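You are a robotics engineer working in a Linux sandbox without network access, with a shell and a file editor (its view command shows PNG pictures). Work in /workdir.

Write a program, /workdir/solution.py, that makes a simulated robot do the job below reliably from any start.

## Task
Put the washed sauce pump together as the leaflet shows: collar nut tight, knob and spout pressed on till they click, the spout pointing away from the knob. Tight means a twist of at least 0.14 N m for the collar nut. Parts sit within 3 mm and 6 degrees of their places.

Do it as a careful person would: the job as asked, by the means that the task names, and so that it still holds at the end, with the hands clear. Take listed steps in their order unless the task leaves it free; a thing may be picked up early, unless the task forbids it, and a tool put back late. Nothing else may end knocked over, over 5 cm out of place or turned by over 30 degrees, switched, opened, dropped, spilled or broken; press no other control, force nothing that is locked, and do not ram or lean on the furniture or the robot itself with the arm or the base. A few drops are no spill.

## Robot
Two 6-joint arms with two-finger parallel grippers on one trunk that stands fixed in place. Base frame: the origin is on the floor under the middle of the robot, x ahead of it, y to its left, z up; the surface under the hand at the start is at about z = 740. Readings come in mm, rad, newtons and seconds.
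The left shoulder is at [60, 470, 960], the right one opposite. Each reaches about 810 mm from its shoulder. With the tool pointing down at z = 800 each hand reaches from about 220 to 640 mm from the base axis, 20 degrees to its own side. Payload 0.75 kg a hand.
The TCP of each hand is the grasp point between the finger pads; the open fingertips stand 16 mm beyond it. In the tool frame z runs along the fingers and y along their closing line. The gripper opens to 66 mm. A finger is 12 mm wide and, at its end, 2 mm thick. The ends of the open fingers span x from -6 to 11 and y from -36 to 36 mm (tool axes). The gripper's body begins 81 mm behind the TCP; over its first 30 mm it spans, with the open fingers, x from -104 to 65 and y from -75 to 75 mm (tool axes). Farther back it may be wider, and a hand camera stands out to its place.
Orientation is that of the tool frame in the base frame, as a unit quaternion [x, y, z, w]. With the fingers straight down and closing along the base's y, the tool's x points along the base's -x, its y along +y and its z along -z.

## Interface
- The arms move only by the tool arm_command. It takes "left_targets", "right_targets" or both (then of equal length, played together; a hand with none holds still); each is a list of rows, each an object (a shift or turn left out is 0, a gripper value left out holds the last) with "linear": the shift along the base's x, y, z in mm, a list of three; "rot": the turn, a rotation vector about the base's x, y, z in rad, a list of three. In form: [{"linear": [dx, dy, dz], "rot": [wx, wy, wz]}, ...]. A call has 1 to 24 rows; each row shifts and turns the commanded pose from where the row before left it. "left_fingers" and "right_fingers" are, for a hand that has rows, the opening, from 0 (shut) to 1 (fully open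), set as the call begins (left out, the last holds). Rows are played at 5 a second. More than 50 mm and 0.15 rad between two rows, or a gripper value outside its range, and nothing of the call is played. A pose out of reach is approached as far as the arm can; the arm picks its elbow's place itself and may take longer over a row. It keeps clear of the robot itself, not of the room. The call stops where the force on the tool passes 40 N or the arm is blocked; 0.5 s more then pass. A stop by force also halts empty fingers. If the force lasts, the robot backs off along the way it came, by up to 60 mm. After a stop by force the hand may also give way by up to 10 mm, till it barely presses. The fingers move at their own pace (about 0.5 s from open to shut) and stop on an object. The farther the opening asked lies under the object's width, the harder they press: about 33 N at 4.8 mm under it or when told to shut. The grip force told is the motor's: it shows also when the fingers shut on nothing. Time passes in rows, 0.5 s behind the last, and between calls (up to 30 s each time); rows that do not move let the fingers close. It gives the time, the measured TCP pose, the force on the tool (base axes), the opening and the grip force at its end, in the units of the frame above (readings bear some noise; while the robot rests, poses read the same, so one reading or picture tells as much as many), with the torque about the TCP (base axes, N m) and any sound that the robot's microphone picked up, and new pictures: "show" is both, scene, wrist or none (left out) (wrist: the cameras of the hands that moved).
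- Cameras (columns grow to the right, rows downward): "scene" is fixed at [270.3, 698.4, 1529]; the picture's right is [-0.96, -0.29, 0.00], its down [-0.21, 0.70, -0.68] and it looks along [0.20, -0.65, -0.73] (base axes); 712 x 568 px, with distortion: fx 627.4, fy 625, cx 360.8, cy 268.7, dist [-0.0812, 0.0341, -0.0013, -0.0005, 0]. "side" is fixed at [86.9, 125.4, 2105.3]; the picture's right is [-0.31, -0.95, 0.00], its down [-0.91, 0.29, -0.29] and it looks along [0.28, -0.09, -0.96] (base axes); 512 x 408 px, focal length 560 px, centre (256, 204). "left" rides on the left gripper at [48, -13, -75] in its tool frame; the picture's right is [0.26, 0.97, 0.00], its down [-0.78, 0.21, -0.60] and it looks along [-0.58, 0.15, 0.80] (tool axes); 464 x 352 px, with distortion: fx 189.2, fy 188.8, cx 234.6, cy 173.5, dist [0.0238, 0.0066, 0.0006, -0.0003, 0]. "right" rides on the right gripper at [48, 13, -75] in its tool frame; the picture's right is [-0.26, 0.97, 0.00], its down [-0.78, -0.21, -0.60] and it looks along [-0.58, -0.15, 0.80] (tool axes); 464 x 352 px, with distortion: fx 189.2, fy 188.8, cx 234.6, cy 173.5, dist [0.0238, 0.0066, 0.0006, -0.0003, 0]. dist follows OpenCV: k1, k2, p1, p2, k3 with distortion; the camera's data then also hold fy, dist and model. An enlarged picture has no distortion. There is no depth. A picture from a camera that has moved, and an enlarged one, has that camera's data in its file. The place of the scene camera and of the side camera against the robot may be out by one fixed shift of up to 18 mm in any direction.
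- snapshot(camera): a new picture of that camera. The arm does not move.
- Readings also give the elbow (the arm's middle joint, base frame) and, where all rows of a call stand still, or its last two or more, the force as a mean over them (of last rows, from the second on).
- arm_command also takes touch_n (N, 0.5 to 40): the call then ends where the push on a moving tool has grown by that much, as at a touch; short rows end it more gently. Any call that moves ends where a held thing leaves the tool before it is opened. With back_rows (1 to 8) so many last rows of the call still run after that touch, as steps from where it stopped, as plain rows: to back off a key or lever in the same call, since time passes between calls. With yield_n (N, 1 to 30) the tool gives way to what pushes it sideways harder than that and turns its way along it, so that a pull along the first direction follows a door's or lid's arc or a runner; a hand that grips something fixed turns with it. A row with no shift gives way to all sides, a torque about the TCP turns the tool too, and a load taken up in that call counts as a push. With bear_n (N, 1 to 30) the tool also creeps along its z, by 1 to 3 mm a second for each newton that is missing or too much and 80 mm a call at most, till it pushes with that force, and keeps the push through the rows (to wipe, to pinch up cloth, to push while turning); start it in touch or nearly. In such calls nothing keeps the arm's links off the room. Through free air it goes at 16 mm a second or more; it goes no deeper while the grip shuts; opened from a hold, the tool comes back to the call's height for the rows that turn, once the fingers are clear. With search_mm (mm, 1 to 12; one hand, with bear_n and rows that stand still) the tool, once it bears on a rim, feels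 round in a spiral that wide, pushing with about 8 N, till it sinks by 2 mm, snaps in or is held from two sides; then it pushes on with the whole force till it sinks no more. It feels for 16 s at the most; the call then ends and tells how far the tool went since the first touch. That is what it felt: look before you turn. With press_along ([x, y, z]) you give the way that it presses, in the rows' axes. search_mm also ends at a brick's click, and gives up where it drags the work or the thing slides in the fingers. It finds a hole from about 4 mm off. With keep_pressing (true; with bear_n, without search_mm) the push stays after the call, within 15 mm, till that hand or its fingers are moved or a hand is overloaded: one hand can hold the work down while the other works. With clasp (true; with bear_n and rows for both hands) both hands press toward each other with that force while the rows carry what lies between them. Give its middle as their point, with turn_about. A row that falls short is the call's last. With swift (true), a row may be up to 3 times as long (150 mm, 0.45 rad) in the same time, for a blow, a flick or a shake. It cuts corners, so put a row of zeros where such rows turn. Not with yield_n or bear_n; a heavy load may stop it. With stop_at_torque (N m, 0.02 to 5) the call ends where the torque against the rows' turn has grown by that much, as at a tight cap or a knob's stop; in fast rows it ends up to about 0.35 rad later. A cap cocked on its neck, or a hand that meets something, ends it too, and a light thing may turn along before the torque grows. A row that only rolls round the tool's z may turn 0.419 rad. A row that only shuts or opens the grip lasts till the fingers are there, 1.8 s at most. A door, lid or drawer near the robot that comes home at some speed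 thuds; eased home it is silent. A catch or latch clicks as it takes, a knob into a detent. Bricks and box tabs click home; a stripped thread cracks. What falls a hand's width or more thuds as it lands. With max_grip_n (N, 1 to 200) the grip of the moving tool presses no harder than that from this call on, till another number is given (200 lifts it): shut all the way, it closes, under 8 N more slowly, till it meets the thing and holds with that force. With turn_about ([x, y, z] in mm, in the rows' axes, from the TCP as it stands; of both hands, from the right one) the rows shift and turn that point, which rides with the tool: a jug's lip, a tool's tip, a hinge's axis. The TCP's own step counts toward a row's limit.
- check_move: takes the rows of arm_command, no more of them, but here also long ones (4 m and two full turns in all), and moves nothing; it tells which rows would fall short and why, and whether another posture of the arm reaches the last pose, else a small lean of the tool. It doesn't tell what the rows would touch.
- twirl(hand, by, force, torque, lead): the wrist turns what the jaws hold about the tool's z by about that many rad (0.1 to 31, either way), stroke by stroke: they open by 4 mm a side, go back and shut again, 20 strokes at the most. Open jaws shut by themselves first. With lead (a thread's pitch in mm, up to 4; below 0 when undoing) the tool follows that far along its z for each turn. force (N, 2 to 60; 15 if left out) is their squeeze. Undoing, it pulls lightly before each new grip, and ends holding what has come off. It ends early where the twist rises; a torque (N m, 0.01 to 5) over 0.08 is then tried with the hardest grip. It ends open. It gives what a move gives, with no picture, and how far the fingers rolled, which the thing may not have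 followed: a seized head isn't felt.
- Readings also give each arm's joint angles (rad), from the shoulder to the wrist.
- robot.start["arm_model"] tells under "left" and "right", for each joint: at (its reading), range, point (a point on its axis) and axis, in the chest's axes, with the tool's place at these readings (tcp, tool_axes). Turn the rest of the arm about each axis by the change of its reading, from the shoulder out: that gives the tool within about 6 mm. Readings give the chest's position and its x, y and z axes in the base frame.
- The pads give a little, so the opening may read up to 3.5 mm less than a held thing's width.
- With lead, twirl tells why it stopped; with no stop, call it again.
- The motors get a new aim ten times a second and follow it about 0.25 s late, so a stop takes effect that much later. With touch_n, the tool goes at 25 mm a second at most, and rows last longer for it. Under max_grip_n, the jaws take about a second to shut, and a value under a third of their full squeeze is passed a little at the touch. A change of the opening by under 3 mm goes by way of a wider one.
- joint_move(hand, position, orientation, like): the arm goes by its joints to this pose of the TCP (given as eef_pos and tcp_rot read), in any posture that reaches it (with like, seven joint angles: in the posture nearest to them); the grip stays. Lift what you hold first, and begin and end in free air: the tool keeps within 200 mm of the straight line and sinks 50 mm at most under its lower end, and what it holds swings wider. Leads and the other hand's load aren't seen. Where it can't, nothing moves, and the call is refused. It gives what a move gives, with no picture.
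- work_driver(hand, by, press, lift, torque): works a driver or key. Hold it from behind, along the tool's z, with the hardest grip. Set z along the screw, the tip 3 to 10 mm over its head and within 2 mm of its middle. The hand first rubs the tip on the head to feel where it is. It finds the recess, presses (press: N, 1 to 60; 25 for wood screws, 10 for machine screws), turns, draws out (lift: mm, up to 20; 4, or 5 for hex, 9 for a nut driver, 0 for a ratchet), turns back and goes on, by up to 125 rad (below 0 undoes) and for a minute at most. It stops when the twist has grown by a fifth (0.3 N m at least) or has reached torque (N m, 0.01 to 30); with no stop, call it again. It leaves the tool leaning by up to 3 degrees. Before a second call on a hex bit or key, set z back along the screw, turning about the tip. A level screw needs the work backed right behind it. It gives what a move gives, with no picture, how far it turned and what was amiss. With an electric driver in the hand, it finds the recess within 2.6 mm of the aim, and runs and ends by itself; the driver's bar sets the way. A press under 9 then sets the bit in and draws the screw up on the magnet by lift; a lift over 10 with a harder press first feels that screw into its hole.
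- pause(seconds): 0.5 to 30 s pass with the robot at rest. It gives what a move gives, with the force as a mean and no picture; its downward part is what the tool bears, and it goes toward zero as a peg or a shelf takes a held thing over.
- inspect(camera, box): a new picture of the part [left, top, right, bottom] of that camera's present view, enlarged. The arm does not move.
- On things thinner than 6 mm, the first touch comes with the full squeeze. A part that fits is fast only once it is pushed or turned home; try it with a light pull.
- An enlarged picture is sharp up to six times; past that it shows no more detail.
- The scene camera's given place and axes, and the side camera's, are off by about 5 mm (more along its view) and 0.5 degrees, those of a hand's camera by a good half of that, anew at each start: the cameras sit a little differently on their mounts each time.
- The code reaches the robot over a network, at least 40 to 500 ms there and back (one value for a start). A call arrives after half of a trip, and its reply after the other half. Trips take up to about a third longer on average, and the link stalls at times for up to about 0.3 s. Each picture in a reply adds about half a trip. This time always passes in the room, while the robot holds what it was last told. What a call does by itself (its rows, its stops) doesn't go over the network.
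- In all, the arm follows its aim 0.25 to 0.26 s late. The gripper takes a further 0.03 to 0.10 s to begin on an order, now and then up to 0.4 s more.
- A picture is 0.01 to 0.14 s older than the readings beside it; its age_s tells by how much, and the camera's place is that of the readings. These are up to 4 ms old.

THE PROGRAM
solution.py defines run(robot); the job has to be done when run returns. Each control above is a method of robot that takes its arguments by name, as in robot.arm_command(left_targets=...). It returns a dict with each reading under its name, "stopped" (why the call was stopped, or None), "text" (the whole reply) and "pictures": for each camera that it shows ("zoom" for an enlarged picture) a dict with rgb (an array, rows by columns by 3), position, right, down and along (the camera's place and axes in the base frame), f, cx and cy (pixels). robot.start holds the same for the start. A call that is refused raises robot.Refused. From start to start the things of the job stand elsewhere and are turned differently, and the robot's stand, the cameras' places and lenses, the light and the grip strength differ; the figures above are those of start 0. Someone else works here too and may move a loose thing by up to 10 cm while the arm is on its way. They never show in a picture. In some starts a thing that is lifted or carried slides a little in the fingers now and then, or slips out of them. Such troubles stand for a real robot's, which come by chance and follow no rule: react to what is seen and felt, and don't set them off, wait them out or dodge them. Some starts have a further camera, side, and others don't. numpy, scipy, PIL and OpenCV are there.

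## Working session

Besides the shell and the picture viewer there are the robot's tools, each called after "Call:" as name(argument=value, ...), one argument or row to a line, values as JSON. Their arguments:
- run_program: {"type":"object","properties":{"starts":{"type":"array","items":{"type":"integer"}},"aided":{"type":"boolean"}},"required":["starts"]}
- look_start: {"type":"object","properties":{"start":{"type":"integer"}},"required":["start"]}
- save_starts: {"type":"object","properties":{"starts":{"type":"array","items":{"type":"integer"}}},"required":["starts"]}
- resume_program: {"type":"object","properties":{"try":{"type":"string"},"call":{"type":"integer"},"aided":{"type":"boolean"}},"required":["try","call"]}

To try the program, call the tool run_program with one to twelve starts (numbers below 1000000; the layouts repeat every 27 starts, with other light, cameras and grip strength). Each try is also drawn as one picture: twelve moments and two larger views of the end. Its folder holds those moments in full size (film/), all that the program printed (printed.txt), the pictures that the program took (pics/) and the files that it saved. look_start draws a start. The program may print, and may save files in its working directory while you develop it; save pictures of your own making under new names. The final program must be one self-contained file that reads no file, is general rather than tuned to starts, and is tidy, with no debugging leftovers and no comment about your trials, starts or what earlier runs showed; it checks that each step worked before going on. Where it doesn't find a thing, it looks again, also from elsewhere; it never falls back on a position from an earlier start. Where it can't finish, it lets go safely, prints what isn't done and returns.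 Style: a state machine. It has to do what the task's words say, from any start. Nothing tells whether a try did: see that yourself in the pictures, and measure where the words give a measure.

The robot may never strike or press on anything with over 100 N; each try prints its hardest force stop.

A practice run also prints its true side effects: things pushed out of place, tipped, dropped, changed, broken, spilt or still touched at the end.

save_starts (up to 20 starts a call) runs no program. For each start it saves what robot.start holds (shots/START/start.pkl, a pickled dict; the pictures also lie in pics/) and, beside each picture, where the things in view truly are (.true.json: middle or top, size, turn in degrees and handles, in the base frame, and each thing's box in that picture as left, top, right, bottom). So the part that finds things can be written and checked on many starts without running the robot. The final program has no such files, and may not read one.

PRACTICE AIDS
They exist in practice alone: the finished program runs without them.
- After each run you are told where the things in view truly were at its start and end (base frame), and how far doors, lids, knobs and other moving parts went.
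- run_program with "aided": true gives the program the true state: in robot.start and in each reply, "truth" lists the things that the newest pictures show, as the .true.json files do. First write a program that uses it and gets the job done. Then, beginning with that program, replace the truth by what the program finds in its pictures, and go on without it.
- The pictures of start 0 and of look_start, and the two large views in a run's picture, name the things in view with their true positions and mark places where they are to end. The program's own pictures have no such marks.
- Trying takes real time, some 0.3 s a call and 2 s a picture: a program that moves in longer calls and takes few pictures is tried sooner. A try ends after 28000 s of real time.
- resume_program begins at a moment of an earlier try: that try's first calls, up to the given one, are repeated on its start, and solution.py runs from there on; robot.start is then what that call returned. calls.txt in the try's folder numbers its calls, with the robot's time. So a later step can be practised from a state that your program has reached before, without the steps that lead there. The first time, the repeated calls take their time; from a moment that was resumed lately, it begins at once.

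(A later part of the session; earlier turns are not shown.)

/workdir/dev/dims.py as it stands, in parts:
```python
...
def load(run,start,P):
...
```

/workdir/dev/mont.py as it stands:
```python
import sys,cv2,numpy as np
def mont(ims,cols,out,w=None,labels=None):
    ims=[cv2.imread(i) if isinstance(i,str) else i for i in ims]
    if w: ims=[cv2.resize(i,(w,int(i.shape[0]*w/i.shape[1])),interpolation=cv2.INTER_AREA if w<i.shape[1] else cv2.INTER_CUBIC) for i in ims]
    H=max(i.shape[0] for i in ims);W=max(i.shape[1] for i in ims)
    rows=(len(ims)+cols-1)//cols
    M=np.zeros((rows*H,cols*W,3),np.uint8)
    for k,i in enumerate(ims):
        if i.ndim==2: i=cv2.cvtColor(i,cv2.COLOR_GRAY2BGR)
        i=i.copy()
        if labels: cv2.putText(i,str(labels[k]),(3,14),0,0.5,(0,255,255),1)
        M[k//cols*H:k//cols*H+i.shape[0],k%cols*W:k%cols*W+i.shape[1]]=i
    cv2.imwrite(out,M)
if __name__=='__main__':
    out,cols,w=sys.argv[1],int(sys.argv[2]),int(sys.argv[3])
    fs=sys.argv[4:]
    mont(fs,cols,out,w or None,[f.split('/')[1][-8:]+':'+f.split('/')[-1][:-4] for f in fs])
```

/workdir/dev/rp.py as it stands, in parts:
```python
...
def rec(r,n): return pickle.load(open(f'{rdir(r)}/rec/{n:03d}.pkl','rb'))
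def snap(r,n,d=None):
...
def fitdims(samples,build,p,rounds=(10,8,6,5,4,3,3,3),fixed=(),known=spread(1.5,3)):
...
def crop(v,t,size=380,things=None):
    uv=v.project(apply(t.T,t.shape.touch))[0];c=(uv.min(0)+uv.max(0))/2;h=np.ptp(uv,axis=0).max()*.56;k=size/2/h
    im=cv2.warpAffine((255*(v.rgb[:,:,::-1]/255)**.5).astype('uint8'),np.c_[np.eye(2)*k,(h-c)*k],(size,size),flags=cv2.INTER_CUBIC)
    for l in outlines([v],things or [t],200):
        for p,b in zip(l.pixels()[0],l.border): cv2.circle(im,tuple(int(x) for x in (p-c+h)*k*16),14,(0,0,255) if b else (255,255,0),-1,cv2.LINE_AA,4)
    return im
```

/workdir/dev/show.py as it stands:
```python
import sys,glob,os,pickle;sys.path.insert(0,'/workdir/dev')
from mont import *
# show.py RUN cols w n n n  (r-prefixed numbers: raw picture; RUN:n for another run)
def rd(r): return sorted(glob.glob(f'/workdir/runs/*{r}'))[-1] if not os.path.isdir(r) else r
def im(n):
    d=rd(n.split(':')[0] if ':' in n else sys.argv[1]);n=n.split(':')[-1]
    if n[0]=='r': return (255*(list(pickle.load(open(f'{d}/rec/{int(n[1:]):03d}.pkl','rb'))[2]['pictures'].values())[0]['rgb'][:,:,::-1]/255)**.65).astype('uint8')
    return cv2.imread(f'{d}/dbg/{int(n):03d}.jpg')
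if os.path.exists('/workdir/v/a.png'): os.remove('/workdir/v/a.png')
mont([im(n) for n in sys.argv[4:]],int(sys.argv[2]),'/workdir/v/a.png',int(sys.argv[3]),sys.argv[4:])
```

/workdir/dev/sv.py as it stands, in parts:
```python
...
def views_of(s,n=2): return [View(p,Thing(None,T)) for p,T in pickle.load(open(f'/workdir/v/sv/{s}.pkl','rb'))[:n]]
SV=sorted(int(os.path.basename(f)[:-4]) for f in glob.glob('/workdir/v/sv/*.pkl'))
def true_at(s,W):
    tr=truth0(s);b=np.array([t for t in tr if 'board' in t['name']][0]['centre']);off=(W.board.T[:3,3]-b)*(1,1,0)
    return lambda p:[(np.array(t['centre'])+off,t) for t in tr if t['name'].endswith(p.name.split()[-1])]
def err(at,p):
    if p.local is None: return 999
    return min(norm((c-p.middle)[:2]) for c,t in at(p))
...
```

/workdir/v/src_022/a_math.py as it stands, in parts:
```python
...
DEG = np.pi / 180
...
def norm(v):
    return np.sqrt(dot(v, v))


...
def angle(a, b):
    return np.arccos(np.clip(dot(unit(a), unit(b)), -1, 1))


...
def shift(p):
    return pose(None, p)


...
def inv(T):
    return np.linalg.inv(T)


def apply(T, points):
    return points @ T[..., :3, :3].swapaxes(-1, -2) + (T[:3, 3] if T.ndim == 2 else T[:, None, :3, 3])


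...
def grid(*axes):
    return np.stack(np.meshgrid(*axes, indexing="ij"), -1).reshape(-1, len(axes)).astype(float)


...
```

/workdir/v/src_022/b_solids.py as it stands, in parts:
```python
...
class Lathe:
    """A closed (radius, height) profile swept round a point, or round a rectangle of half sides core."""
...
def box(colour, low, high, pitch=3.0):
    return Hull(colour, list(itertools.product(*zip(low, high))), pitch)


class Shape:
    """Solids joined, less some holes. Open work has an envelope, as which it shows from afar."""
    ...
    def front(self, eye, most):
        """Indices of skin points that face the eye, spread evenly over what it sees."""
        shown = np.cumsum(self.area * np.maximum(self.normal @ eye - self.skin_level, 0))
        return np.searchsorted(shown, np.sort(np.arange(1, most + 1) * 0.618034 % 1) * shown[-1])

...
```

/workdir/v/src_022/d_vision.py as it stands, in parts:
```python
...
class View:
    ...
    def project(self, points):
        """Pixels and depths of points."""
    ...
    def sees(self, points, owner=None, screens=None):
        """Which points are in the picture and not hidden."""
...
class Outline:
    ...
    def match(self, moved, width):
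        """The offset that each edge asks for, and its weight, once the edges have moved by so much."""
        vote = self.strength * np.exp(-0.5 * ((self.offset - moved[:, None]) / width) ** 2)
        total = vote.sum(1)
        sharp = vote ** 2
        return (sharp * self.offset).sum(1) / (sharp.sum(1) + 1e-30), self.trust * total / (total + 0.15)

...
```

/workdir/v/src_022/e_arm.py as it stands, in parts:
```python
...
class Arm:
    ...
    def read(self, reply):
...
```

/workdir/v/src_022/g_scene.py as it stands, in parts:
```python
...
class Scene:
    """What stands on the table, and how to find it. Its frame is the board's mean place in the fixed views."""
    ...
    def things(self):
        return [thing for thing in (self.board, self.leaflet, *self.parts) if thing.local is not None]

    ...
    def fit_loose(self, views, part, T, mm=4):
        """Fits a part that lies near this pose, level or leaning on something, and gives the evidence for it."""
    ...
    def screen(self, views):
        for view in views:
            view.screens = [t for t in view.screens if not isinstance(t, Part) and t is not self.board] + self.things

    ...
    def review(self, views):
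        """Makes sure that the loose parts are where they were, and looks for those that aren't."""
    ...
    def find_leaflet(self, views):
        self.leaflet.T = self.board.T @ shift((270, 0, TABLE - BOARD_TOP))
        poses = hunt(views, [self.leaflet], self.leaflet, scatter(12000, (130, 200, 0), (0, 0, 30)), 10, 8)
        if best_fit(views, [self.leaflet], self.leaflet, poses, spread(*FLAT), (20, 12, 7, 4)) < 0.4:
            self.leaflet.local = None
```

View /workdir/v/a.png

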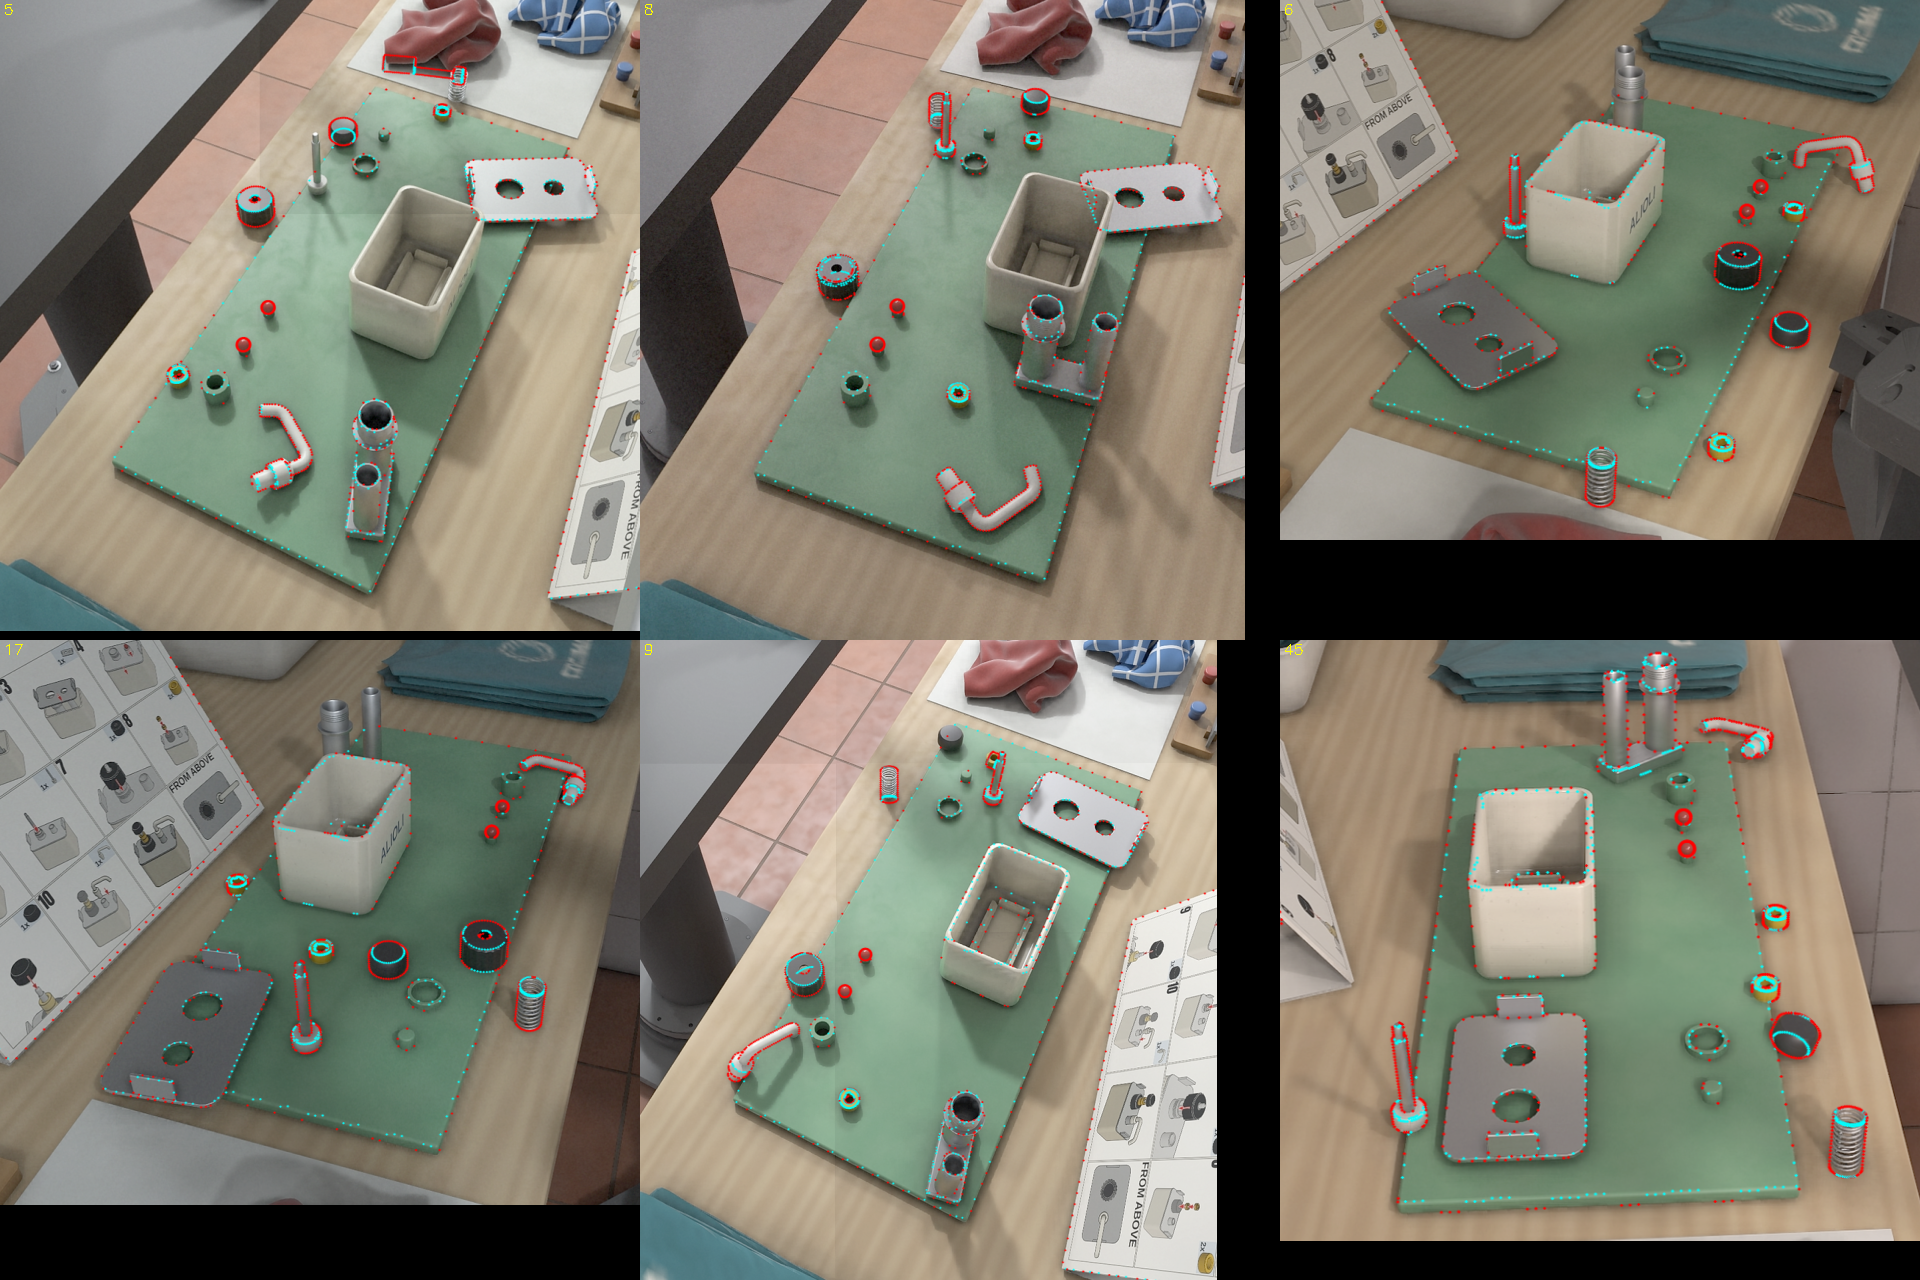

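```bash
cd /workdir && cat >> dev/sv.py <<'E'
def good(s):
    "views and a scene with the poses from both cameras; wrong ones left out"
    global board_in
    f=f'/workdir/v/good{s}.pkl';V=views_of(s)
    if not os.path.exists(f):
        W=Scene(V);W.find_leaflet(V);W.review(V);at=true_at(s,W)
        for p in W.parts:
            if err(at,p)>=8: p.local=None
        for p in W.parts:
            if p.local is None:
                for c,t in at(p):
                    if any(q is not p and q.local is not None and norm(q.middle-c)<10 for q in W.parts): continue
                    W.screen(V);R=[(W.fit_loose(V,p,shift(np.r_[c[:2],t['foot_top_z'][0]])@T),p.T) for T in p.rests if abs(angle(T[:3,2],Z)/DEG-t['tilt'])<30];sc,p.local=max(R,key=lambda r:r[0])
                    print(s,'patched',p.name,sc,err(at,p))
        pickle.dump(([v.eye.T for v in V],[t.local for t in [W.board,W.leaflet]+W.parts]),open(f,'wb'))
    E,L=pickle.load(open(f,'rb'));old=board_in;board_in=lambda v:L[0];W=Scene(V);board_in=old
    for v,T in zip(V,E): v.eye.T=T
    for t,T in zip([W.board,W.leaflet]+W.parts,L): t.local=T
    W.screen(V);return V,W
E
cat > /tmp/t6.py <<'E'
exec(open('/workdir/dev/sv.py').read())
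cv2.setNumThreads(1);np.set_printoptions(precision=0)
for s in SV[int(sys.argv[1])::2]:
    V,W=good(s)
    for i,v in enumerate(V[:1]):
        tones=np.log(cv2.blur(v.rgb,(3,3))+np.float32(6))@np.float32([[1/3,1,0],[1/3,-1,-1],[1/3,0,1]])
        def med(pts,o=None):
            pts=pts[v.sees(pts,o)]
            if len(pts)<5: return np.full(3,np.nan)
            c,r=np.rint(v.project(pts)[0]).astype(int).T;return np.median(tones[r,c],0)*100
        f=lambda t: med(apply(t.T,t.shape.skin[t.shape.front(apply(inv(t.T),v.eye.T[:3,3]),200)]),t)
        b=f(W.board);tb=med(apply(W.board.T,grid((-170,170),np.arange(-300,300,10),[-11.5])))
        fm=lambda x:'%4.0f%4.0f%4.0f'%tuple(x-(b[0],0,0))
        print('%2d'%s,'%5d'%v.eye.T[1,3],'%d'%b[0],'|',fm(b)[4:],'|',' |'.join(fm(x) for x in[tb]+[f(t) if t.local is not None else b*np.nan for t in(W.leaflet,W.jar,W.lid,W.knob,W.spout)]),flush=True)
E
export OMP_NUM_THREADS=1 OPENBLAS_NUM_THREADS=1; (python3 /tmp/t6.py 0 > v/1.txt 2>&1 & python3 /tmp/t6.py 1 > v/2.txt 2>&1; wait); echo "s eyeY L | board | table | leaflet | jar | lid | knob | spout"; sort -k2 -n v/1.txt v/2.txt
```

```text
s eyeY L | board | table | leaflet | jar | lid | knob | spout
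                                     ~~~~^~~~~
                                     ~~~~^~~~~
    print('%2d'%s,'%5d'%v.eye.T[1,3],'%d'%b[0],'|',fm(b)[4:],'|',' |'.join(fm(x) for x in[tb]+[f(t) if t.local is not None else b*np.nan for t in(W.leaflet,W.jar,W.lid,W.knob,W.spout)]),flush=True)
    print('%2d'%s,'%5d'%v.eye.T[1,3],'%d'%b[0],'|',fm(b)[4:],'|',' |'.join(fm(x) for x in[tb]+[f(t) if t.local is not None else b*np.nan for t in(W.leaflet,W.jar,W.lid,W.knob,W.spout)]),flush=True)
  File "/tmp/t6.py", line 14, in <module>
  File "/tmp/t6.py", line 14, in <module>
Traceback (most recent call last):
Traceback (most recent call last):
ValueError: cannot convert float NaN to integer
ValueError: cannot convert float NaN to integer
```

```bash
cd /workdir && sed -i 's/b=f(W.board);/b=med(apply(W.board.T,grid(np.arange(-120,120,10),np.arange(-300,300,10),[2])));/; s/\[-11.5\]/[-10]/' /tmp/t6.py; export OMP_NUM_THREADS=1 OPENBLAS_NUM_THREADS=1; (python3 /tmp/t6.py 0 > v/1.txt 2>&1 & python3 /tmp/t6.py 1 > v/2.txt 2>&1; wait); echo "s eyeY L | board | table | leaflet | jar | lid | knob | spout"; sort -k2 -n v/1.txt v/2.txt
```

```text
s eyeY L | board | table | leaflet | jar | lid | knob | spout
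 8  -645 460 |  -23 -20 |   16  17 -23 |  55   4  -4 | -39   9 -19 |  53   2   1 | -93   0  -3 |  27   3  -5
34  -575 443 |  -24 -27 |   33  19 -27 |  65   6  -7 | -14  10 -22 |  63   4  -2 | -41   4 -10 |  40   5  -8
 5  -540 474 |  -27 -21 |   17  11 -24 |  47  -0  -4 | -20   4 -19 |  51  -3  -1 | -30  -3  -5 |  35  -2  -5
10  -500 452 |  -28 -27 |   36  14 -26 |  65   3  -7 | -21   7 -21 |  43   0  -1 | -62   1  -9 |  42   1 -10
 9  -477 475 |  -29 -23 |   28  13 -23 |  53   1  -3 | -22   6 -18 |  49  -1   2 | -26  -1   0 |  27   0  -5
41  -462 459 |  -28 -29 |   24  14 -30 |  20   1 -10 | -30   6 -26 |  55  -1  -5 | -75   0 -10 |  38   1 -11
43  -412 483 |  -31 -21 |   16  10 -22 |  41  -2  -3 | -26   2 -17 |  51  -4   3 | -28  -7   0 |  20  -3  -5
4 patched spring 0.5452239034115822 2.4013547753234246
43 patched knob 0.6394189564918131 0.8273846178485512
43 patched spring 0.7006092584715685 3.94265272516631
11   377 439 |  -33 -27 |   28  17 -26 |  22   0   2 |  12   7 -16 |  -2   3   0 | -91   0   0 |  62   1  -4
14   418 457 |  -37 -25 |   28  -3   4 |  18  -4   5 |  -2   4 -14 |  24  -2   3 |  28  -3   4 |  51  -2  -2
19   606 438 |  -31 -33 |   17  20 -32 |  70   5  -8 |  49   7 -18 | -15   4  -4 | -77   3  -6 |  65   3  -9
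15   619 427 |  -30 -34 |   29  20 -32 |  69   6  -9 |  62   8 -18 |  -5   4  -6 | -86   6  -7 |  63   4 -10
46   643 444 |  -29 -33 |   23  21 -31 |  68   6  -9 |  41   9 -18 |   1   6  -5 | -78   5  -5 |  66   4  -8
 1   661 421 |  -38 -28 |   39  13 -26 |  70  -1  -4 |  54   1 -13 |   1  -3   1 | -86  -4   0 |  95  -3  -4
12   663 422 |  -41 -20 |   20  10 -19 |  64  -4   3 |  55  -2  -6 | -15  -6   8 | -75  -7   7 |  55  -5   3
 0   702 426 |  -33 -31 |   28  18 -29 |  57   4  -7 |  48   6 -16 |   3   2  -3 | -80   3  -3 |  52   3  -8
16   715 421 |  -38 -23 |   26  13 -21 |  61  -2   2 |  63   1  -7 |  -7  -3   6 | -59  -6   8 |  51  -2   0
 2   725 436 |  -39 -25 |   32  11 -23 |  74  -3  -1 |  50  -1 -10 | -11  -4   3 | -74  -8   2 |  64  -5  -2
 4   725 435 |  -38 -25 |   24  12 -23 |  64  -2  -1 |  54   1 -10 |  21  -3   4 | -76  -3   5 |  50  -3  -3
28   764 438 |  -33 -29 |   29  17 -28 |  62   2  -5 |  43   5 -14 |   0   1   0 | -77   0   0 |  64   1  -5
17   786 406 |  -39 -25 |   33  13 -24 |  77  -2  -1 |  64   0 -10 |   0  -4   2 | -79  -8   0 |  60  -4  -2
27   814 422 |  -32 -30 |   31  19 -29 |  76   5  -6 |  25   8 -16 |  -3   4  -2 | -90   5  -4 |  33   4  -8
13   843 431 |  -33 -31 |   33  17 -29 |  53   3  -7 |  56   5 -15 | -53   2  -2 | -90  -3  -6 |  78   2  -7
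18   921 458 |  -32 -34 |   31  18 -32 |  61   3  -9 |  53   6 -18 |  18   3  -7 | -59   2  -7 |  44   4 -11
30   934 419 |  -35 -29 |   27  16 -27 |  73   1  -4 |  55   4 -13 |  -2   0   0 | -85   0   0 |  48   0  -6
 3   935 414 |  -36 -28 |   29  15 -26 |  77   1  -3 |  56   3 -12 |  -3  -2   1 | -90   0   0 |  49  -1  -4
45   980 445 |  -28 -30 |   28  22 -29 |  56   7  -6 |  60  10 -14 |  14   6  -4 | -66   7  -5 |  46   8  -8
 6  1069 422 |  -30 -33 |   18  20 -32 |  71   5  -8 |  61   7 -17 | -10   5  -5 | -79   6  -6 |  60   5 -10
 7  1296 422 |  -36 -27 |   32  14 -25 |  68   0  -3 |  70   2 -11 |  18  -1  -1 | -77  -3   0 |  49  -1  -4
```

```bash
cd /workdir && dev/lg 022_start45 72 200 'settle|orient|track|pick|loose' | cut -c1-150; echo; dev/lg 022_start41 150 245 'settle|orient|track|pick|loose' | cut -c1-150
```

```text
 73 gauge 77 81 84 88 [0.2 -0.6 -0.4] [0.1 0.2 -0.] miss [-2.4 0.1 -72.4][-0.1 -0.2 -0.]
 78 gauge 80 67 90 93 [0.3 4. 0.7] [0.6 -0.5 -0.4] miss [-1. -5.4 0.3][-0.7 0.5 0.5]
 82 gauge 75 67 88 94 [-0.1 -0.6 -0.3] [-0.1 0. 0.] miss [0.8 0.7 -1.4][0.3 0. 0.]
 83 stir [-0.5 -0.6 -0.1] F [-6.2 -6.2 1.]
 84 lower 1.30 F [-6.2 -7.7 2.7]
 85 grip 47.70 0.00 [-0.1 -0.1 -0.9] F [-3. -1.7 -0.3]
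 86 CHECK pump body right t=189
 88 TRUE [575, -50, 799.0] -90.00 | body [-1 2] z760 t0 y-90
 88 NEXT_STEP pump body right t=189
 88 MAKE_ROOM lid right t=189
 88 PLAN lid right t=189
 88 true [585 155 768] t0 y-90 mine [587. 164. 768.]
 88 APPROACH lid right t=189
 95 TAKE lid left t=211
100 grip 3.00 23.70 [0.8 -0.5 0.8] F [-3.3 2.2 3.3]
102 CARRY lid left t=223
109 gauge 91 71 76 76 [-3.7 -2.3 3.7] [-0.4 1.6 0.3] miss [3.5 -0. -14.7][0.3 -0.6 1.6]
109 PUT lid left t=237
116 gauge 89 72 83 75 [-0.3 0.5 -0.3] [0.2 -0.5 0.4] miss [-1.5 -0.9 0.8][-0.2 0.4 -0.8]
120 gauge 82 70 89 72 [0.3 -0.2 -0.] [-0.1 -0. -0.1] miss [0.3 0.7 -2.9][0.4 0.3 0.]
121 stir [2. 0.3 7.4] F [-1.1 -0.3 -4.3]
122 stir [1.1 0.2 7.7] F [-5. 5.8 -2.7]
123 lower 27.10 F [-5. 5.8 -2.7]
123 TROUBLE the lid doesn't go in
123 true [576 -49 881] t1 y-90 mine [582. -38. 877.]
123 RECOVER lid left t=267
124 CARRY lid left t=270
128 gauge 84 74 71 78 [1.7 0.5 -0.9] [0. -0.1 0.5] miss [-1.4 0.4 -19.4][0.2 -0.2 0.2]
128 PUT lid left t=271
134 gauge 87 75 89 70 [-0.3 0.9 -2.] [0.4 -0.2 0.] miss [0.8 -1.1 2.7][-0.3 0. -0.3]
140 gauge 88 78 79 69 [0.1 -0.2 -0.1] [-0. -0.1 0.1] miss [0.9 -0.7 0.2][-0.1 -0.1 -0.2]
141 stir [0.9 0.2 7.2] F [-4. 4. -4.8]
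142 stir [1.2 0.8 7.] F [1.7 -1.5 -3.8]
143 lower 26.67 F [1.7 -1.5 -3.8]
143 TROUBLE the lid doesn't go in
143 true [576 -48 882] t1 y-90 mine [581. -38. 879.]
143 RECOVER lid left t=303
144 CARRY lid left t=305
144 RELAY [587. 139. 752.]
149 PUT lid left t=321
152 lower 0.35 F [-6.7 2.7 2.6]
153 grip 20.00 0.10 [0.7 -1.4 1.3] F [-6. 2.8 2.7]
154 PLAN lid left t=331
154 true [583 133 768] t0 y-135 mine [587. 139. 768.]
154 APPROACH lid left t=331
157 TAKE lid left t=333
161 grip 3.00 24.30 [0.3 -0.3 0.1] F [-6.1 3. 3.3]
163 CARRY lid left t=345
171 gauge 89 71 70 77 [-3.1 -1.6 3.2] [-0.7 0.5 0.2] miss [2.3 -0.4 -20.8][0.5 -0.6 0.6]
171 PUT lid left t=361
177 gauge 88 75 88 74 [-1.6 -0.1 0.] [0.5 -0.6 -0.4] miss [0.8 0. -4.1][-0. 0.8 0.1]
178 stir [0.6 -0.2 4.9] F [9.8 -11.6 -2.5]
179 lower 2.02 F [-3.1 2.3 3.9]
180 grip 20.00 0.10 [-0.1 0. -1.2] F [-2.1 1.3 1.7]
181 CHECK lid left t=386
183 TRUE [575, -50, 799.0] -90.00 | body [1 2] z760 t0 y-90 | lid [0 1] z840 t0 y-89
183 NEXT_STEP lid left t=386
183 MAKE_ROOM ball left t=386
183 PLAN ball left t=386
183 true [440 -142 766] t0 y90 [440 -195 766] t0 y90 mine [441. -133. 766.]
183 APPROACH ball left t=386
189 TAKE ball right t=406
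193 grip 12.90 12.00 [0.8 0.1 -0.8] F [-3.6 -3.6 0.8]
195 CARRY ball right t=418

154 gauge 84 84 0 76 [-0.1 -1.7 5.1] [-0.3 1.3 -1.6] miss [-4.9 5.5 -25.4][0.6 -1.8 3.]
154 PUT lid right t=248
161 gauge 88 84 88 74 [2.9 -1.5 -0.7] [-0.2 -0.7 -0.3] miss [-3.5 0.6 -0.3][-0.1 0.6 0.]
166 gauge 82 84 84 76 [-0.1 -0. 0.7] [0. 0. 0.1] miss [0.4 -0. -2.1][-0.2 0.2 -0.4]
167 stir [1.9 1.3 7.9] F [-6.9 -6.8 3.6]
168 stir [1.6 2.1 8.] F [-6.2 -6.4 2.5]
169 lower 28.12 F [-6.2 -6.4 2.5]
169 TROUBLE the lid doesn't go in
169 true [517 -6 882] t2 y-89 mine [518. -7. 877.]
169 RECOVER lid right t=270
170 CARRY lid right t=271
174 gauge 81 87 77 74 [-3.4 1.9 -0.3] [0.2 0.2 -0.4] miss [2.7 -0.8 -14.3][0.2 -0.8 0.4]
174 PUT lid right t=272
180 gauge 83 85 85 78 [2.5 -3.4 -0.6] [-0.3 -0.2 -0.3] miss [-1.9 3.6 0.9][0.5 0. 0.2]
183 gauge 85 87 86 79 [-1.8 1.8 -0.8] [-0. 0.2 0.4] miss [2.3 -1.7 1.8][-0. -0.2 -0.3]
188 gauge 88 88 87 82 [1.4 -1.1 0.8] [-0. 0.1 -0.1] miss [-0.7 2.1 1.8][0.1 -0.3 -0.1]
193 gauge 86 84 87 76 [-0.3 0.9 -0.1] [-0.1 -0.1 0.1] miss [0.4 -0.8 -0.9][0.1 0. 0.1]
194 stir [0.3 1.4 7.9] F [-7.3 -7.4 3.]
195 stir [0.6 -0.4 7.7] F [-6.3 -6.8 2.3]
196 lower 27.65 F [-6.3 -6.8 2.3]
196 TROUBLE the lid doesn't go in
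196 true [516 -9 882] t2 y-89 mine [519. -9. 877.]
196 RECOVER lid right t=299
197 CARRY lid right t=300
197 RELAY [387. 78. 752.]
201 PUT lid right t=310
203 lower 1.51 F [0. -0.2 3.8]
204 grip 21.00 0.10 [0.2 0.1 0.2] F [0.5 0.4 2.1]
205 PLAN lid right t=318
205 true [387 80 768] t0 y-90 mine [387. 78. 768.]
205 APPROACH lid right t=318
208 TAKE lid right t=319
212 grip 2.90 32.90 [0.2 0.8 0.4] F [-3.4 -3.4 2.3]
214 CARRY lid right t=327
221 gauge 81 84 57 71 [3.3 -1.9 2.4] [0.3 1.7 -1.] miss [-4. 1.4 -17.7][0.7 -0.4 0.5]
221 PUT lid right t=337
224 gauge 89 79 78 70 [-0.6 0.3 -0.4] [-0.1 -0.3 -0.1] miss [0.6 -0.6 0.3][0.1 0.5 -0.2]
225 stir [0.3 2.7 7.3] F [-2.7 -2. 2.4]
226 stir [-0.8 0. 0.4] F [-7.2 -10. -2.]
227 lower 2.36 F [-6.5 -5.5 4.]
228 grip 21.00 0.10 [0.2 -0.3 -2.6] F [-3. -2.7 2.4]
229 CHECK lid right t=354
231 TRUE [515, -10, 799.0] -89.00 | body [1 2] z760 t0 y-89 | lid [0 0] z840 t0 y-89
231 NEXT_STEP lid right t=354
231 MAKE_ROOM ball right t=354
231 PLAN ball right t=354
231 true [390 -42 766] t0 y90 [390 -95 766] t0 y90 mine [391. -97. 766.]
231 APPROACH ball right t=354
236 TAKE ball right t=368
240 grip 13.00 13.20 [-0.1 -2.1 -2.8] F [1.8 1.4 3.4]
242 CARRY ball right t=377
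```

```bash
cd /workdir && python3 dev/show.py 022_start45 3 600 119 120 r123 022_start41:165 022_start41:166 022_start41:r169
```

```text
(no output)
```

View /workdir/v/a.png

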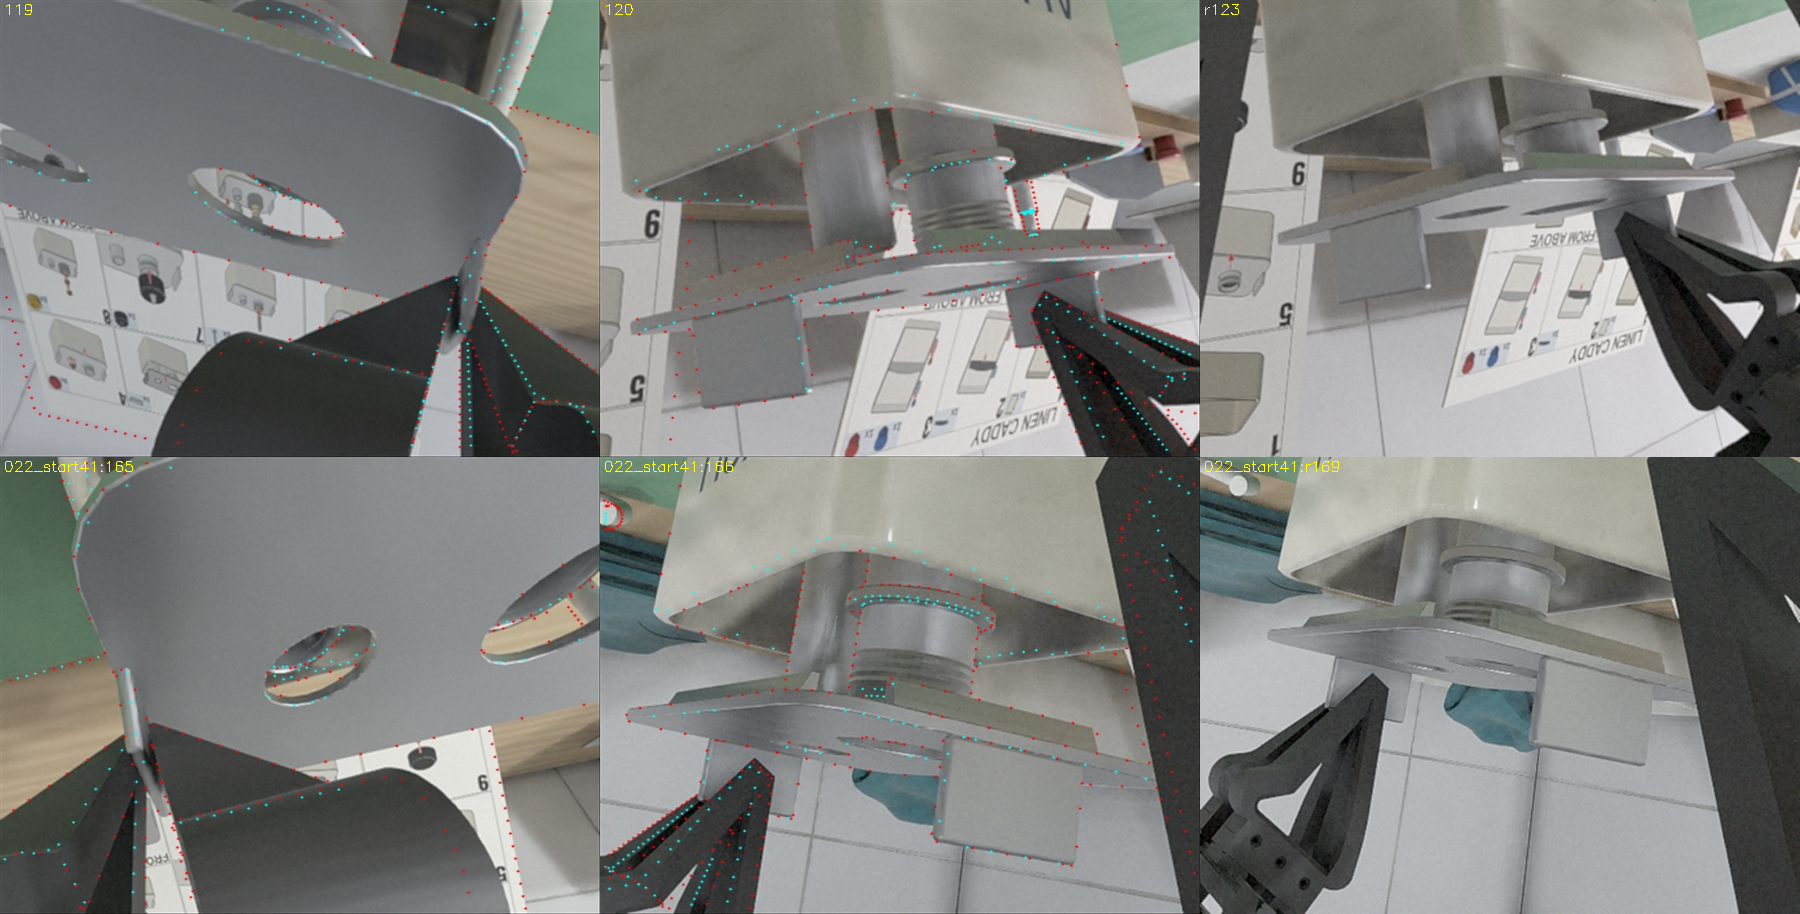

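```bash
cd /workdir && cat > /tmp/t7.py <<'E'
exec(open('/workdir/dev/rp.py').read())
def pics(state,part,runs='022_start*'):
    o=[]
    for d in sorted(glob.glob('/workdir/runs/'+runs)):
        L=[l.split() for l in open(d+'/log.txt') if 'real=' in l]
        for a,b in zip(L,L[1:]):
            if re.match(state,a[1]) and part in ' '.join(a[2:4]): o+=[(os.path.basename(d),n) for n in range(int(a[0])+1,int(b[0])+1) if os.path.exists(f'{d}/dbg/{n:03d}.pkl') and rec(os.path.basename(d),n)[0]=='inspect']
    return o
if __name__=='__main__':
  N=pics('PUT|TAKE|APPROACH','lid');print(len(N));N=N[::2][:40]+N[1::6][:14]
  S=[(v,v.things['lid']) for v in(snap(*n) for n in N) if 'lid' in v.things]
  def build(p): return Shape(Lathe("steel", [(0, p.z0), (p.r, p.z0), (p.r, 10), (0, 10)], core=(p.a-p.r, p.b-p.r)),
            *[box("steel", (x - p.tt, -p.tw, 10), (x + p.tt, p.tw, p.th)) for x in (-p.tx, p.tx)],
            *[box("steel", (x - 1, -p.sw, p.sz), (x + 1, p.sw, p.z0)) for x in (-p.sx, p.sx)],
            *[box("steel", (-p.lw,y - 1, p.sz), (p.lw,y + 1, p.z0)) for y in (-p.ly, p.ly)],
            holes=tuple(Lathe("steel", [(0, p.z0), (r, p.z0), (r, 10), (0, 10)], (x, 0, 0)) for x, r in ((p.bx, p.br), (p.ox, p.orr))))
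  p=dict(z0=7.01,r=14.4,a=76,b=51.01,tt=1.2,tw=17.6,th=31.5,tx=74.2,sw=28.1,sx=66.,sz=0.01,lw=53.1,ly=41.,bx=-25.,br=17.,ox=30.,orr=12.5)
  for r in((10,8,6,5),(4,3,3)): fitdims(S,build,p,r,fixed=('a',))
  mont([crop(v,t,470) for v,t in S[2::5][:8]],4,'/workdir/v/a.png')
E
time python3 /tmp/t7.py
```

```text
93
z0=7.13 r=14.35 b=50.93 tt=1.46 tw=17.29 th=31.41 tx=73.81 sw=28.00 sx=64.85 sz=-0.00 lw=51.81 ly=39.37 bx=-25.08 br=17.09 ox=29.84 orr=12.53 0.86
z0=7.18 r=14.29 b=50.95 tt=1.50 tw=17.25 th=31.43 tx=73.82 sw=28.07 sx=64.93 sz=0.05 lw=51.34 ly=39.21 bx=-25.07 br=17.07 ox=29.86 orr=12.51 0.86
real	0m15.053s
user	0m14.617s
sys	0m0.735s
```

View /workdir/v/a.png

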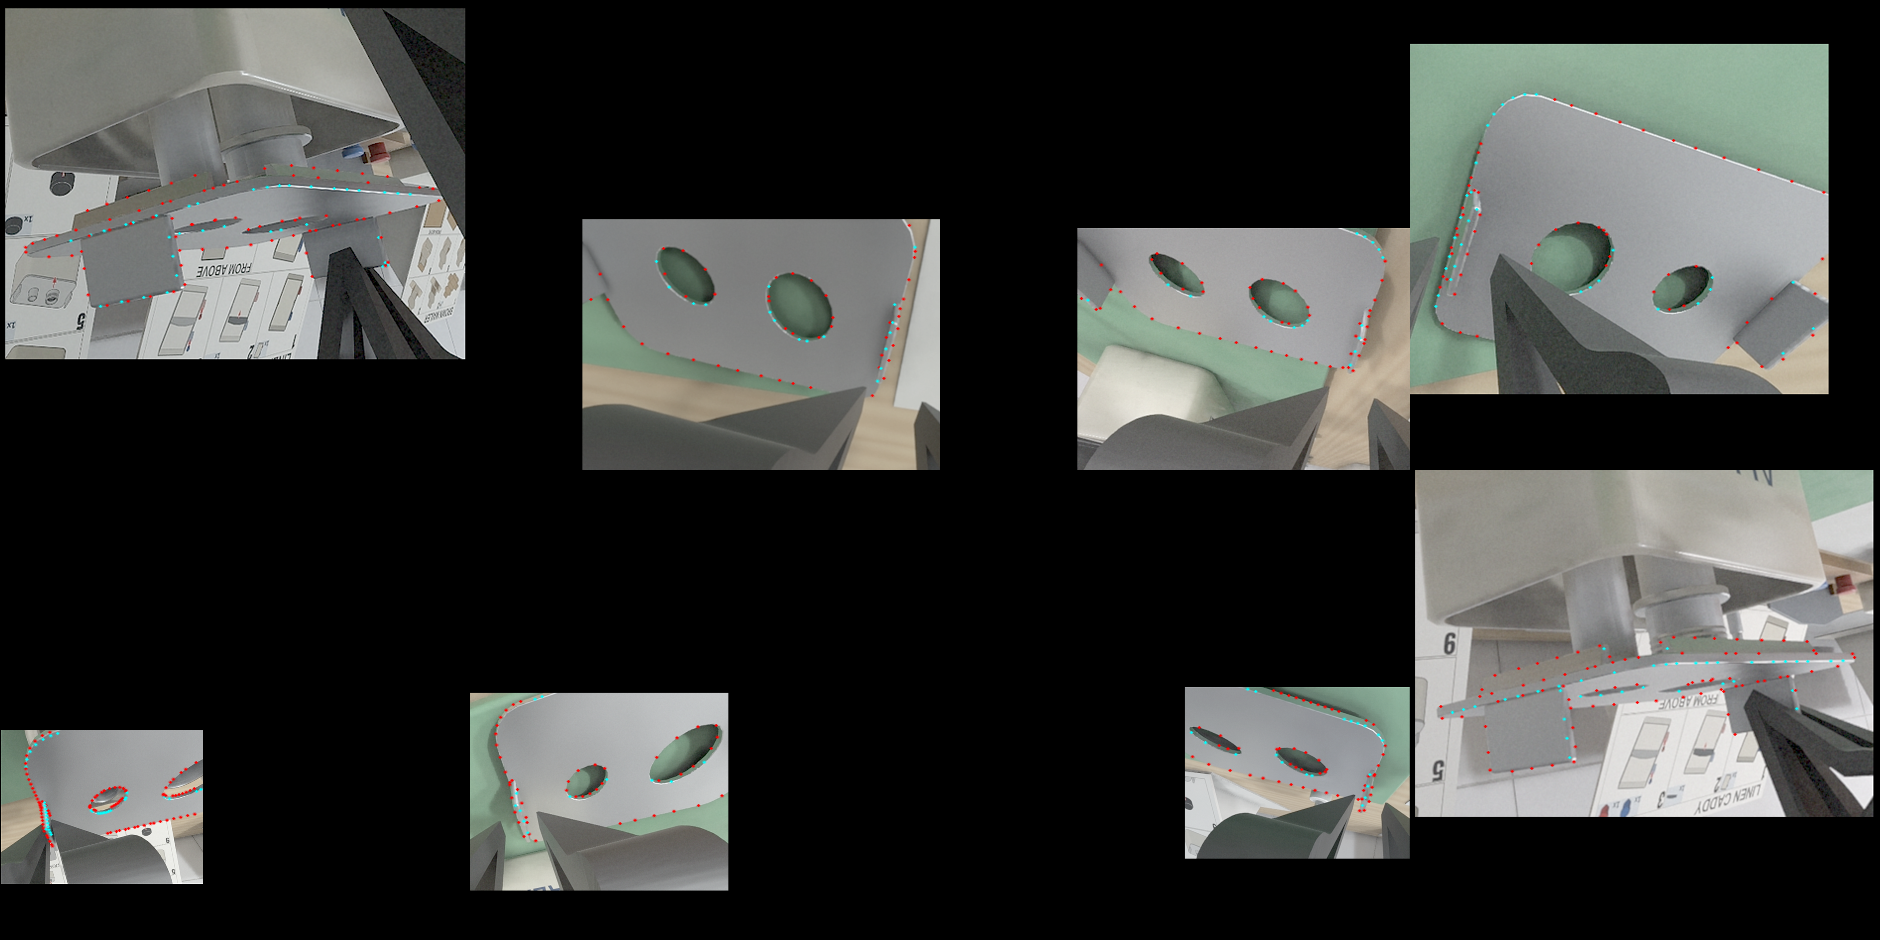

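```bash
cd /workdir && cat > dev/stats.py <<'E'
import sys,glob,re,collections,numpy as np
# per part: gauges, stir residuals, lower
R=collections.defaultdict(list)
for d in sorted(glob.glob('/workdir/runs/'+sys.argv[1]+'*')):
    cur=None
    for l in open(d+'/log.txt'):
        w=l.split()
        if 'real=' in l:
            cur=None
            if w[1]=='PUT': cur=dict(r=d.split('start')[-1],g=0,s=[],l='',p=0);R[w[2]].append(cur)
        elif cur is not None and len(w)>2:
            if w[1]=='gauge': cur['g']+=1
            if w[1]=='stir': cur['s'].append('%.0f'%float(re.findall(r'-?\d+\.?\d*',l)[3]))
            if w[1]=='lower': cur['l']='%.0f'%float(w[2])
            if w[1]=='push': cur['p']=max(cur['p'],-float(w[2]))
for k,v in R.items(): print(k,*[f"{c['r']}:g{c['g']}/{','.join(c['s'])}/{c['l']}"+(f"/{c['p']:.0f}N" if c['p'] else '') for c in v if c['g']])
E
python3 dev/stats.py 022; dev/lg 022_start46 600 632 'settle|orient|track|pick|loose' | cut -c1-150; dev/lg 022_start30 232 252 | cut -c1-130
```

```text
pump 27:g2/-1/1 28:g4/-1/-1 30:g2/0/2 34:g6/0/1 41:g5/-0/1 43:g5/0/2 45:g5/-0/1 46:g5/2/1
lid 27:g2/0/3 28:g2/-0/3 30:g2/2/3 34:g3/7,2/2 41:g2/8,8/28 41:g4/8,8/28 41:g1/7,0/2 43:g1/4/3 45:g2/7,8/27 45:g2/7,7/27 45:g1/5/2 46:g3/-1/2
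ball 27:g1//0 27:g1//0 28:g3//4 28:g1//0 30:g2//-1 30:g1//-1 34:g2//-0 34:g1//0 41:g1//-0 41:g1//-0 43:g1//0 43:g2//-0 45:g1//-1 45:g2//2 46:g2//1 46:g1//-0
spring 27:g1/-0/1 28:g3/1/3 30:g1/0/0 34:g2/2/2 41:g2/0/-1 45:g2/4/4 46:g2/-1/-0
plunger 27:g2/-1/-1 28:g1/-1/1 30:g2/0/0 34:g2/1/-0 41:g2/3/1 45:g4/2/3 46:g1/1/0
collar 27:g6/-1/1 28:g6/-1/1 30:g4/-0/1 34:g4/0/1 41:g6/0/-0 45:g5/-0/4 46:g3/-1/-0
ring 27:g1/1/2 27:g2/2/2 28:g2/5/3 28:g2/1/1 30:g1/1/4 30:g2/-1/-2 34:g4/0/2 34:g2/2/1 41:g1/-2/-1 41:g2/1/2 45:g2/-2/0 45:g1/1/0 46:g3/0/2 46:g1/-2/1
knob 27:g2//2 27:g1/-2/1/4N 28:g1/-0/1/4N 30:g1/-3/1/4N 34:g2/2/2/4N 41:g2/2/1/4N 45:g2/-4/-0 46:g2/0/2/4N
spout 27:g2/2/3 27:g2/2/0/4N 28:g2/-0/2 28:g1/1/1/4N 30:g2/2/4 30:g2/-0/1/4N 34:g2/1/-0 34:g1/2/1/4N 41:g2/-1/1 41:g1/-0/-1 45:g1/-1/1 45:g1/-1/2/4N 46:g2/3/7 46:g2/-1/-0 46:g2/1/3/4N
602 grip 22.60 32.80 [-1.2 -0.6 -1.5] F [-10.6 -3.7 3.4]
604 CARRY spout right t=1054
604 RELAY [552. -133. 870.]
613 gauge 74 78 79 87 [2. -0.3 2.] [0.4 -0. -0.3] miss [-2.7 -0.8 -19.5][-0.2 0.5 0.5]
613 PUT spout right t=1071
620 gauge 78 78 83 88 [-0.6 -0.5 -0.6] [0.1 0.1 -0.2] miss [2. -0.1 -0.6][-0.1 -0.1 -0.3]
624 gauge 76 78 78 90 [-0.3 -0.3 0.] [0. -0.1 -0.1] miss [0.3 -0.5 -1.4][0.1 0.2 -0.2]
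625 stir [0. -0.1 2.8] F [-12. -3.1 3.8]
627 lower 6.88 F [-6.7 -3.7 7.6]
627 TROUBLE the spout doesn't go down
627 true [523 -126 901] t1 y-177 mine [520. -134. 898.]
627 RECOVER spout right t=1100
628 CARRY spout right t=1102
628 RELAY [432. -37. 752.]
232 CHECK plunger right t=411
233 track eye 0.73 [-0.4 -1. -0.][-0.1 -0.1 0.]
234 track jar 0.87 [-0.1 -0.3 0.2][-0. 0. -0.4]
234 track plunger 0.81 [-0.3 0.9 0.2][1.1 0.4 -2.8]
234 TRUE [575, -100, 799.0] -90.00 | body [-1 0] z760 t0 y-90 | lid [-1 0] z840 t0 y-90 | ball [-1 -31] z829 t55 y-126 | ball [-1 
234 NEXT_STEP plunger right t=411
234 MAKE_ROOM collar nut right t=411
234 PLAN collar nut right t=411
234 pick 2.59 right 45
234 true [390 76 766] t0 y-103 mine [386. 83. 768.]
234 APPROACH collar nut right t=411
239 orient 0.59 [-0.7 1. 1.1][1.4 -0.5 -0.4] at [392. 59. 832.] pitch 38
240 loose collar nut 0.33 40 [-0.6 -0.2 -0.9][0.3 0.3 -6.9]
240 loose collar nut 0.26 5 [0.2 -1.2 -1.][4.3 0.9 -4.]
240 find collar nut False False
240 TROUBLE the collar nut is not where it was
240 true [390 76 766] t0 y-103 mine None
240 pick 2.59 right 45
240 RECOVER collar nut right t=428
241 SURVEY collar nut right t=431
```

```bash
cd /workdir && python3 dev/show.py 022_start30 3 560 239 240 022_start46:627; for r in runs/022*; do grep -E "APPROACH|loose" $r/log.txt | awk '/APPROACH/{p=1;next} p{printf "%s ", ($4~/^-?[0-9]/)?$3":"$4:$4":"$5; p=0}'; echo; done
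```

```text
body:0.66 body:0.03 body:0.68 body:0.64 body:0.72 lid:0.79 ball:0.86 ball:0.86 spring:0.77 plunger:0.79 nut:0.71 ring:0.83 ring:0.86 knob:0.82 spout:0.78 spout:0.63 
body:0.66 lid:0.72 ball:0.86 ball:0.86 spring:0.75 plunger:0.73 nut:0.68 ring:0.82 ring:0.85 knob:0.73 spout:0.76 
body:0.71 lid:0.75 lid:0.80 ball:0.86 ball:0.86 spring:0.66 plunger:0.71 nut:0.33 nut:0.67 ring:0.36 ring:0.87 ring:0.26 ring:0.85 knob:0.80 spout:0.72 
body:0.67 lid:0.78 ball:0.86 ball:0.86 spring:0.09 spring:0.70 plunger:0.82 nut:0.44 ring:0.80 ring:0.84 knob:0.65 spout:0.70 
body:0.59 body:0.70 lid:0.76 lid:0.68 lid:0.79 ball:0.86 ball:0.86 spring:0.63 plunger:0.81 nut:-0.00 nut:0.67 ring:0.83 ring:0.86 knob:0.74 spout:0.72 
body:0.75 body:0.66 lid:0.76 ball:0.86 ball:0.86 spring:0.02 spring:0.08 spring:0.05 spring:0.03 
body:0.70 body:0.59 lid:0.77 lid:0.78 ball:0.86 ball:0.86 spring:0.67 plunger:0.79 nut:0.48 ring:0.86 ring:0.86 knob:0.53 knob:0.36 spout:0.75 
body:0.67 lid:0.81 lid:0.77 ball:0.86 ball:0.86 spring:0.60 plunger:0.55 nut:0.63 ring:0.87 ring:0.87 knob:0.81 spout:0.77 spout:0.71 
```

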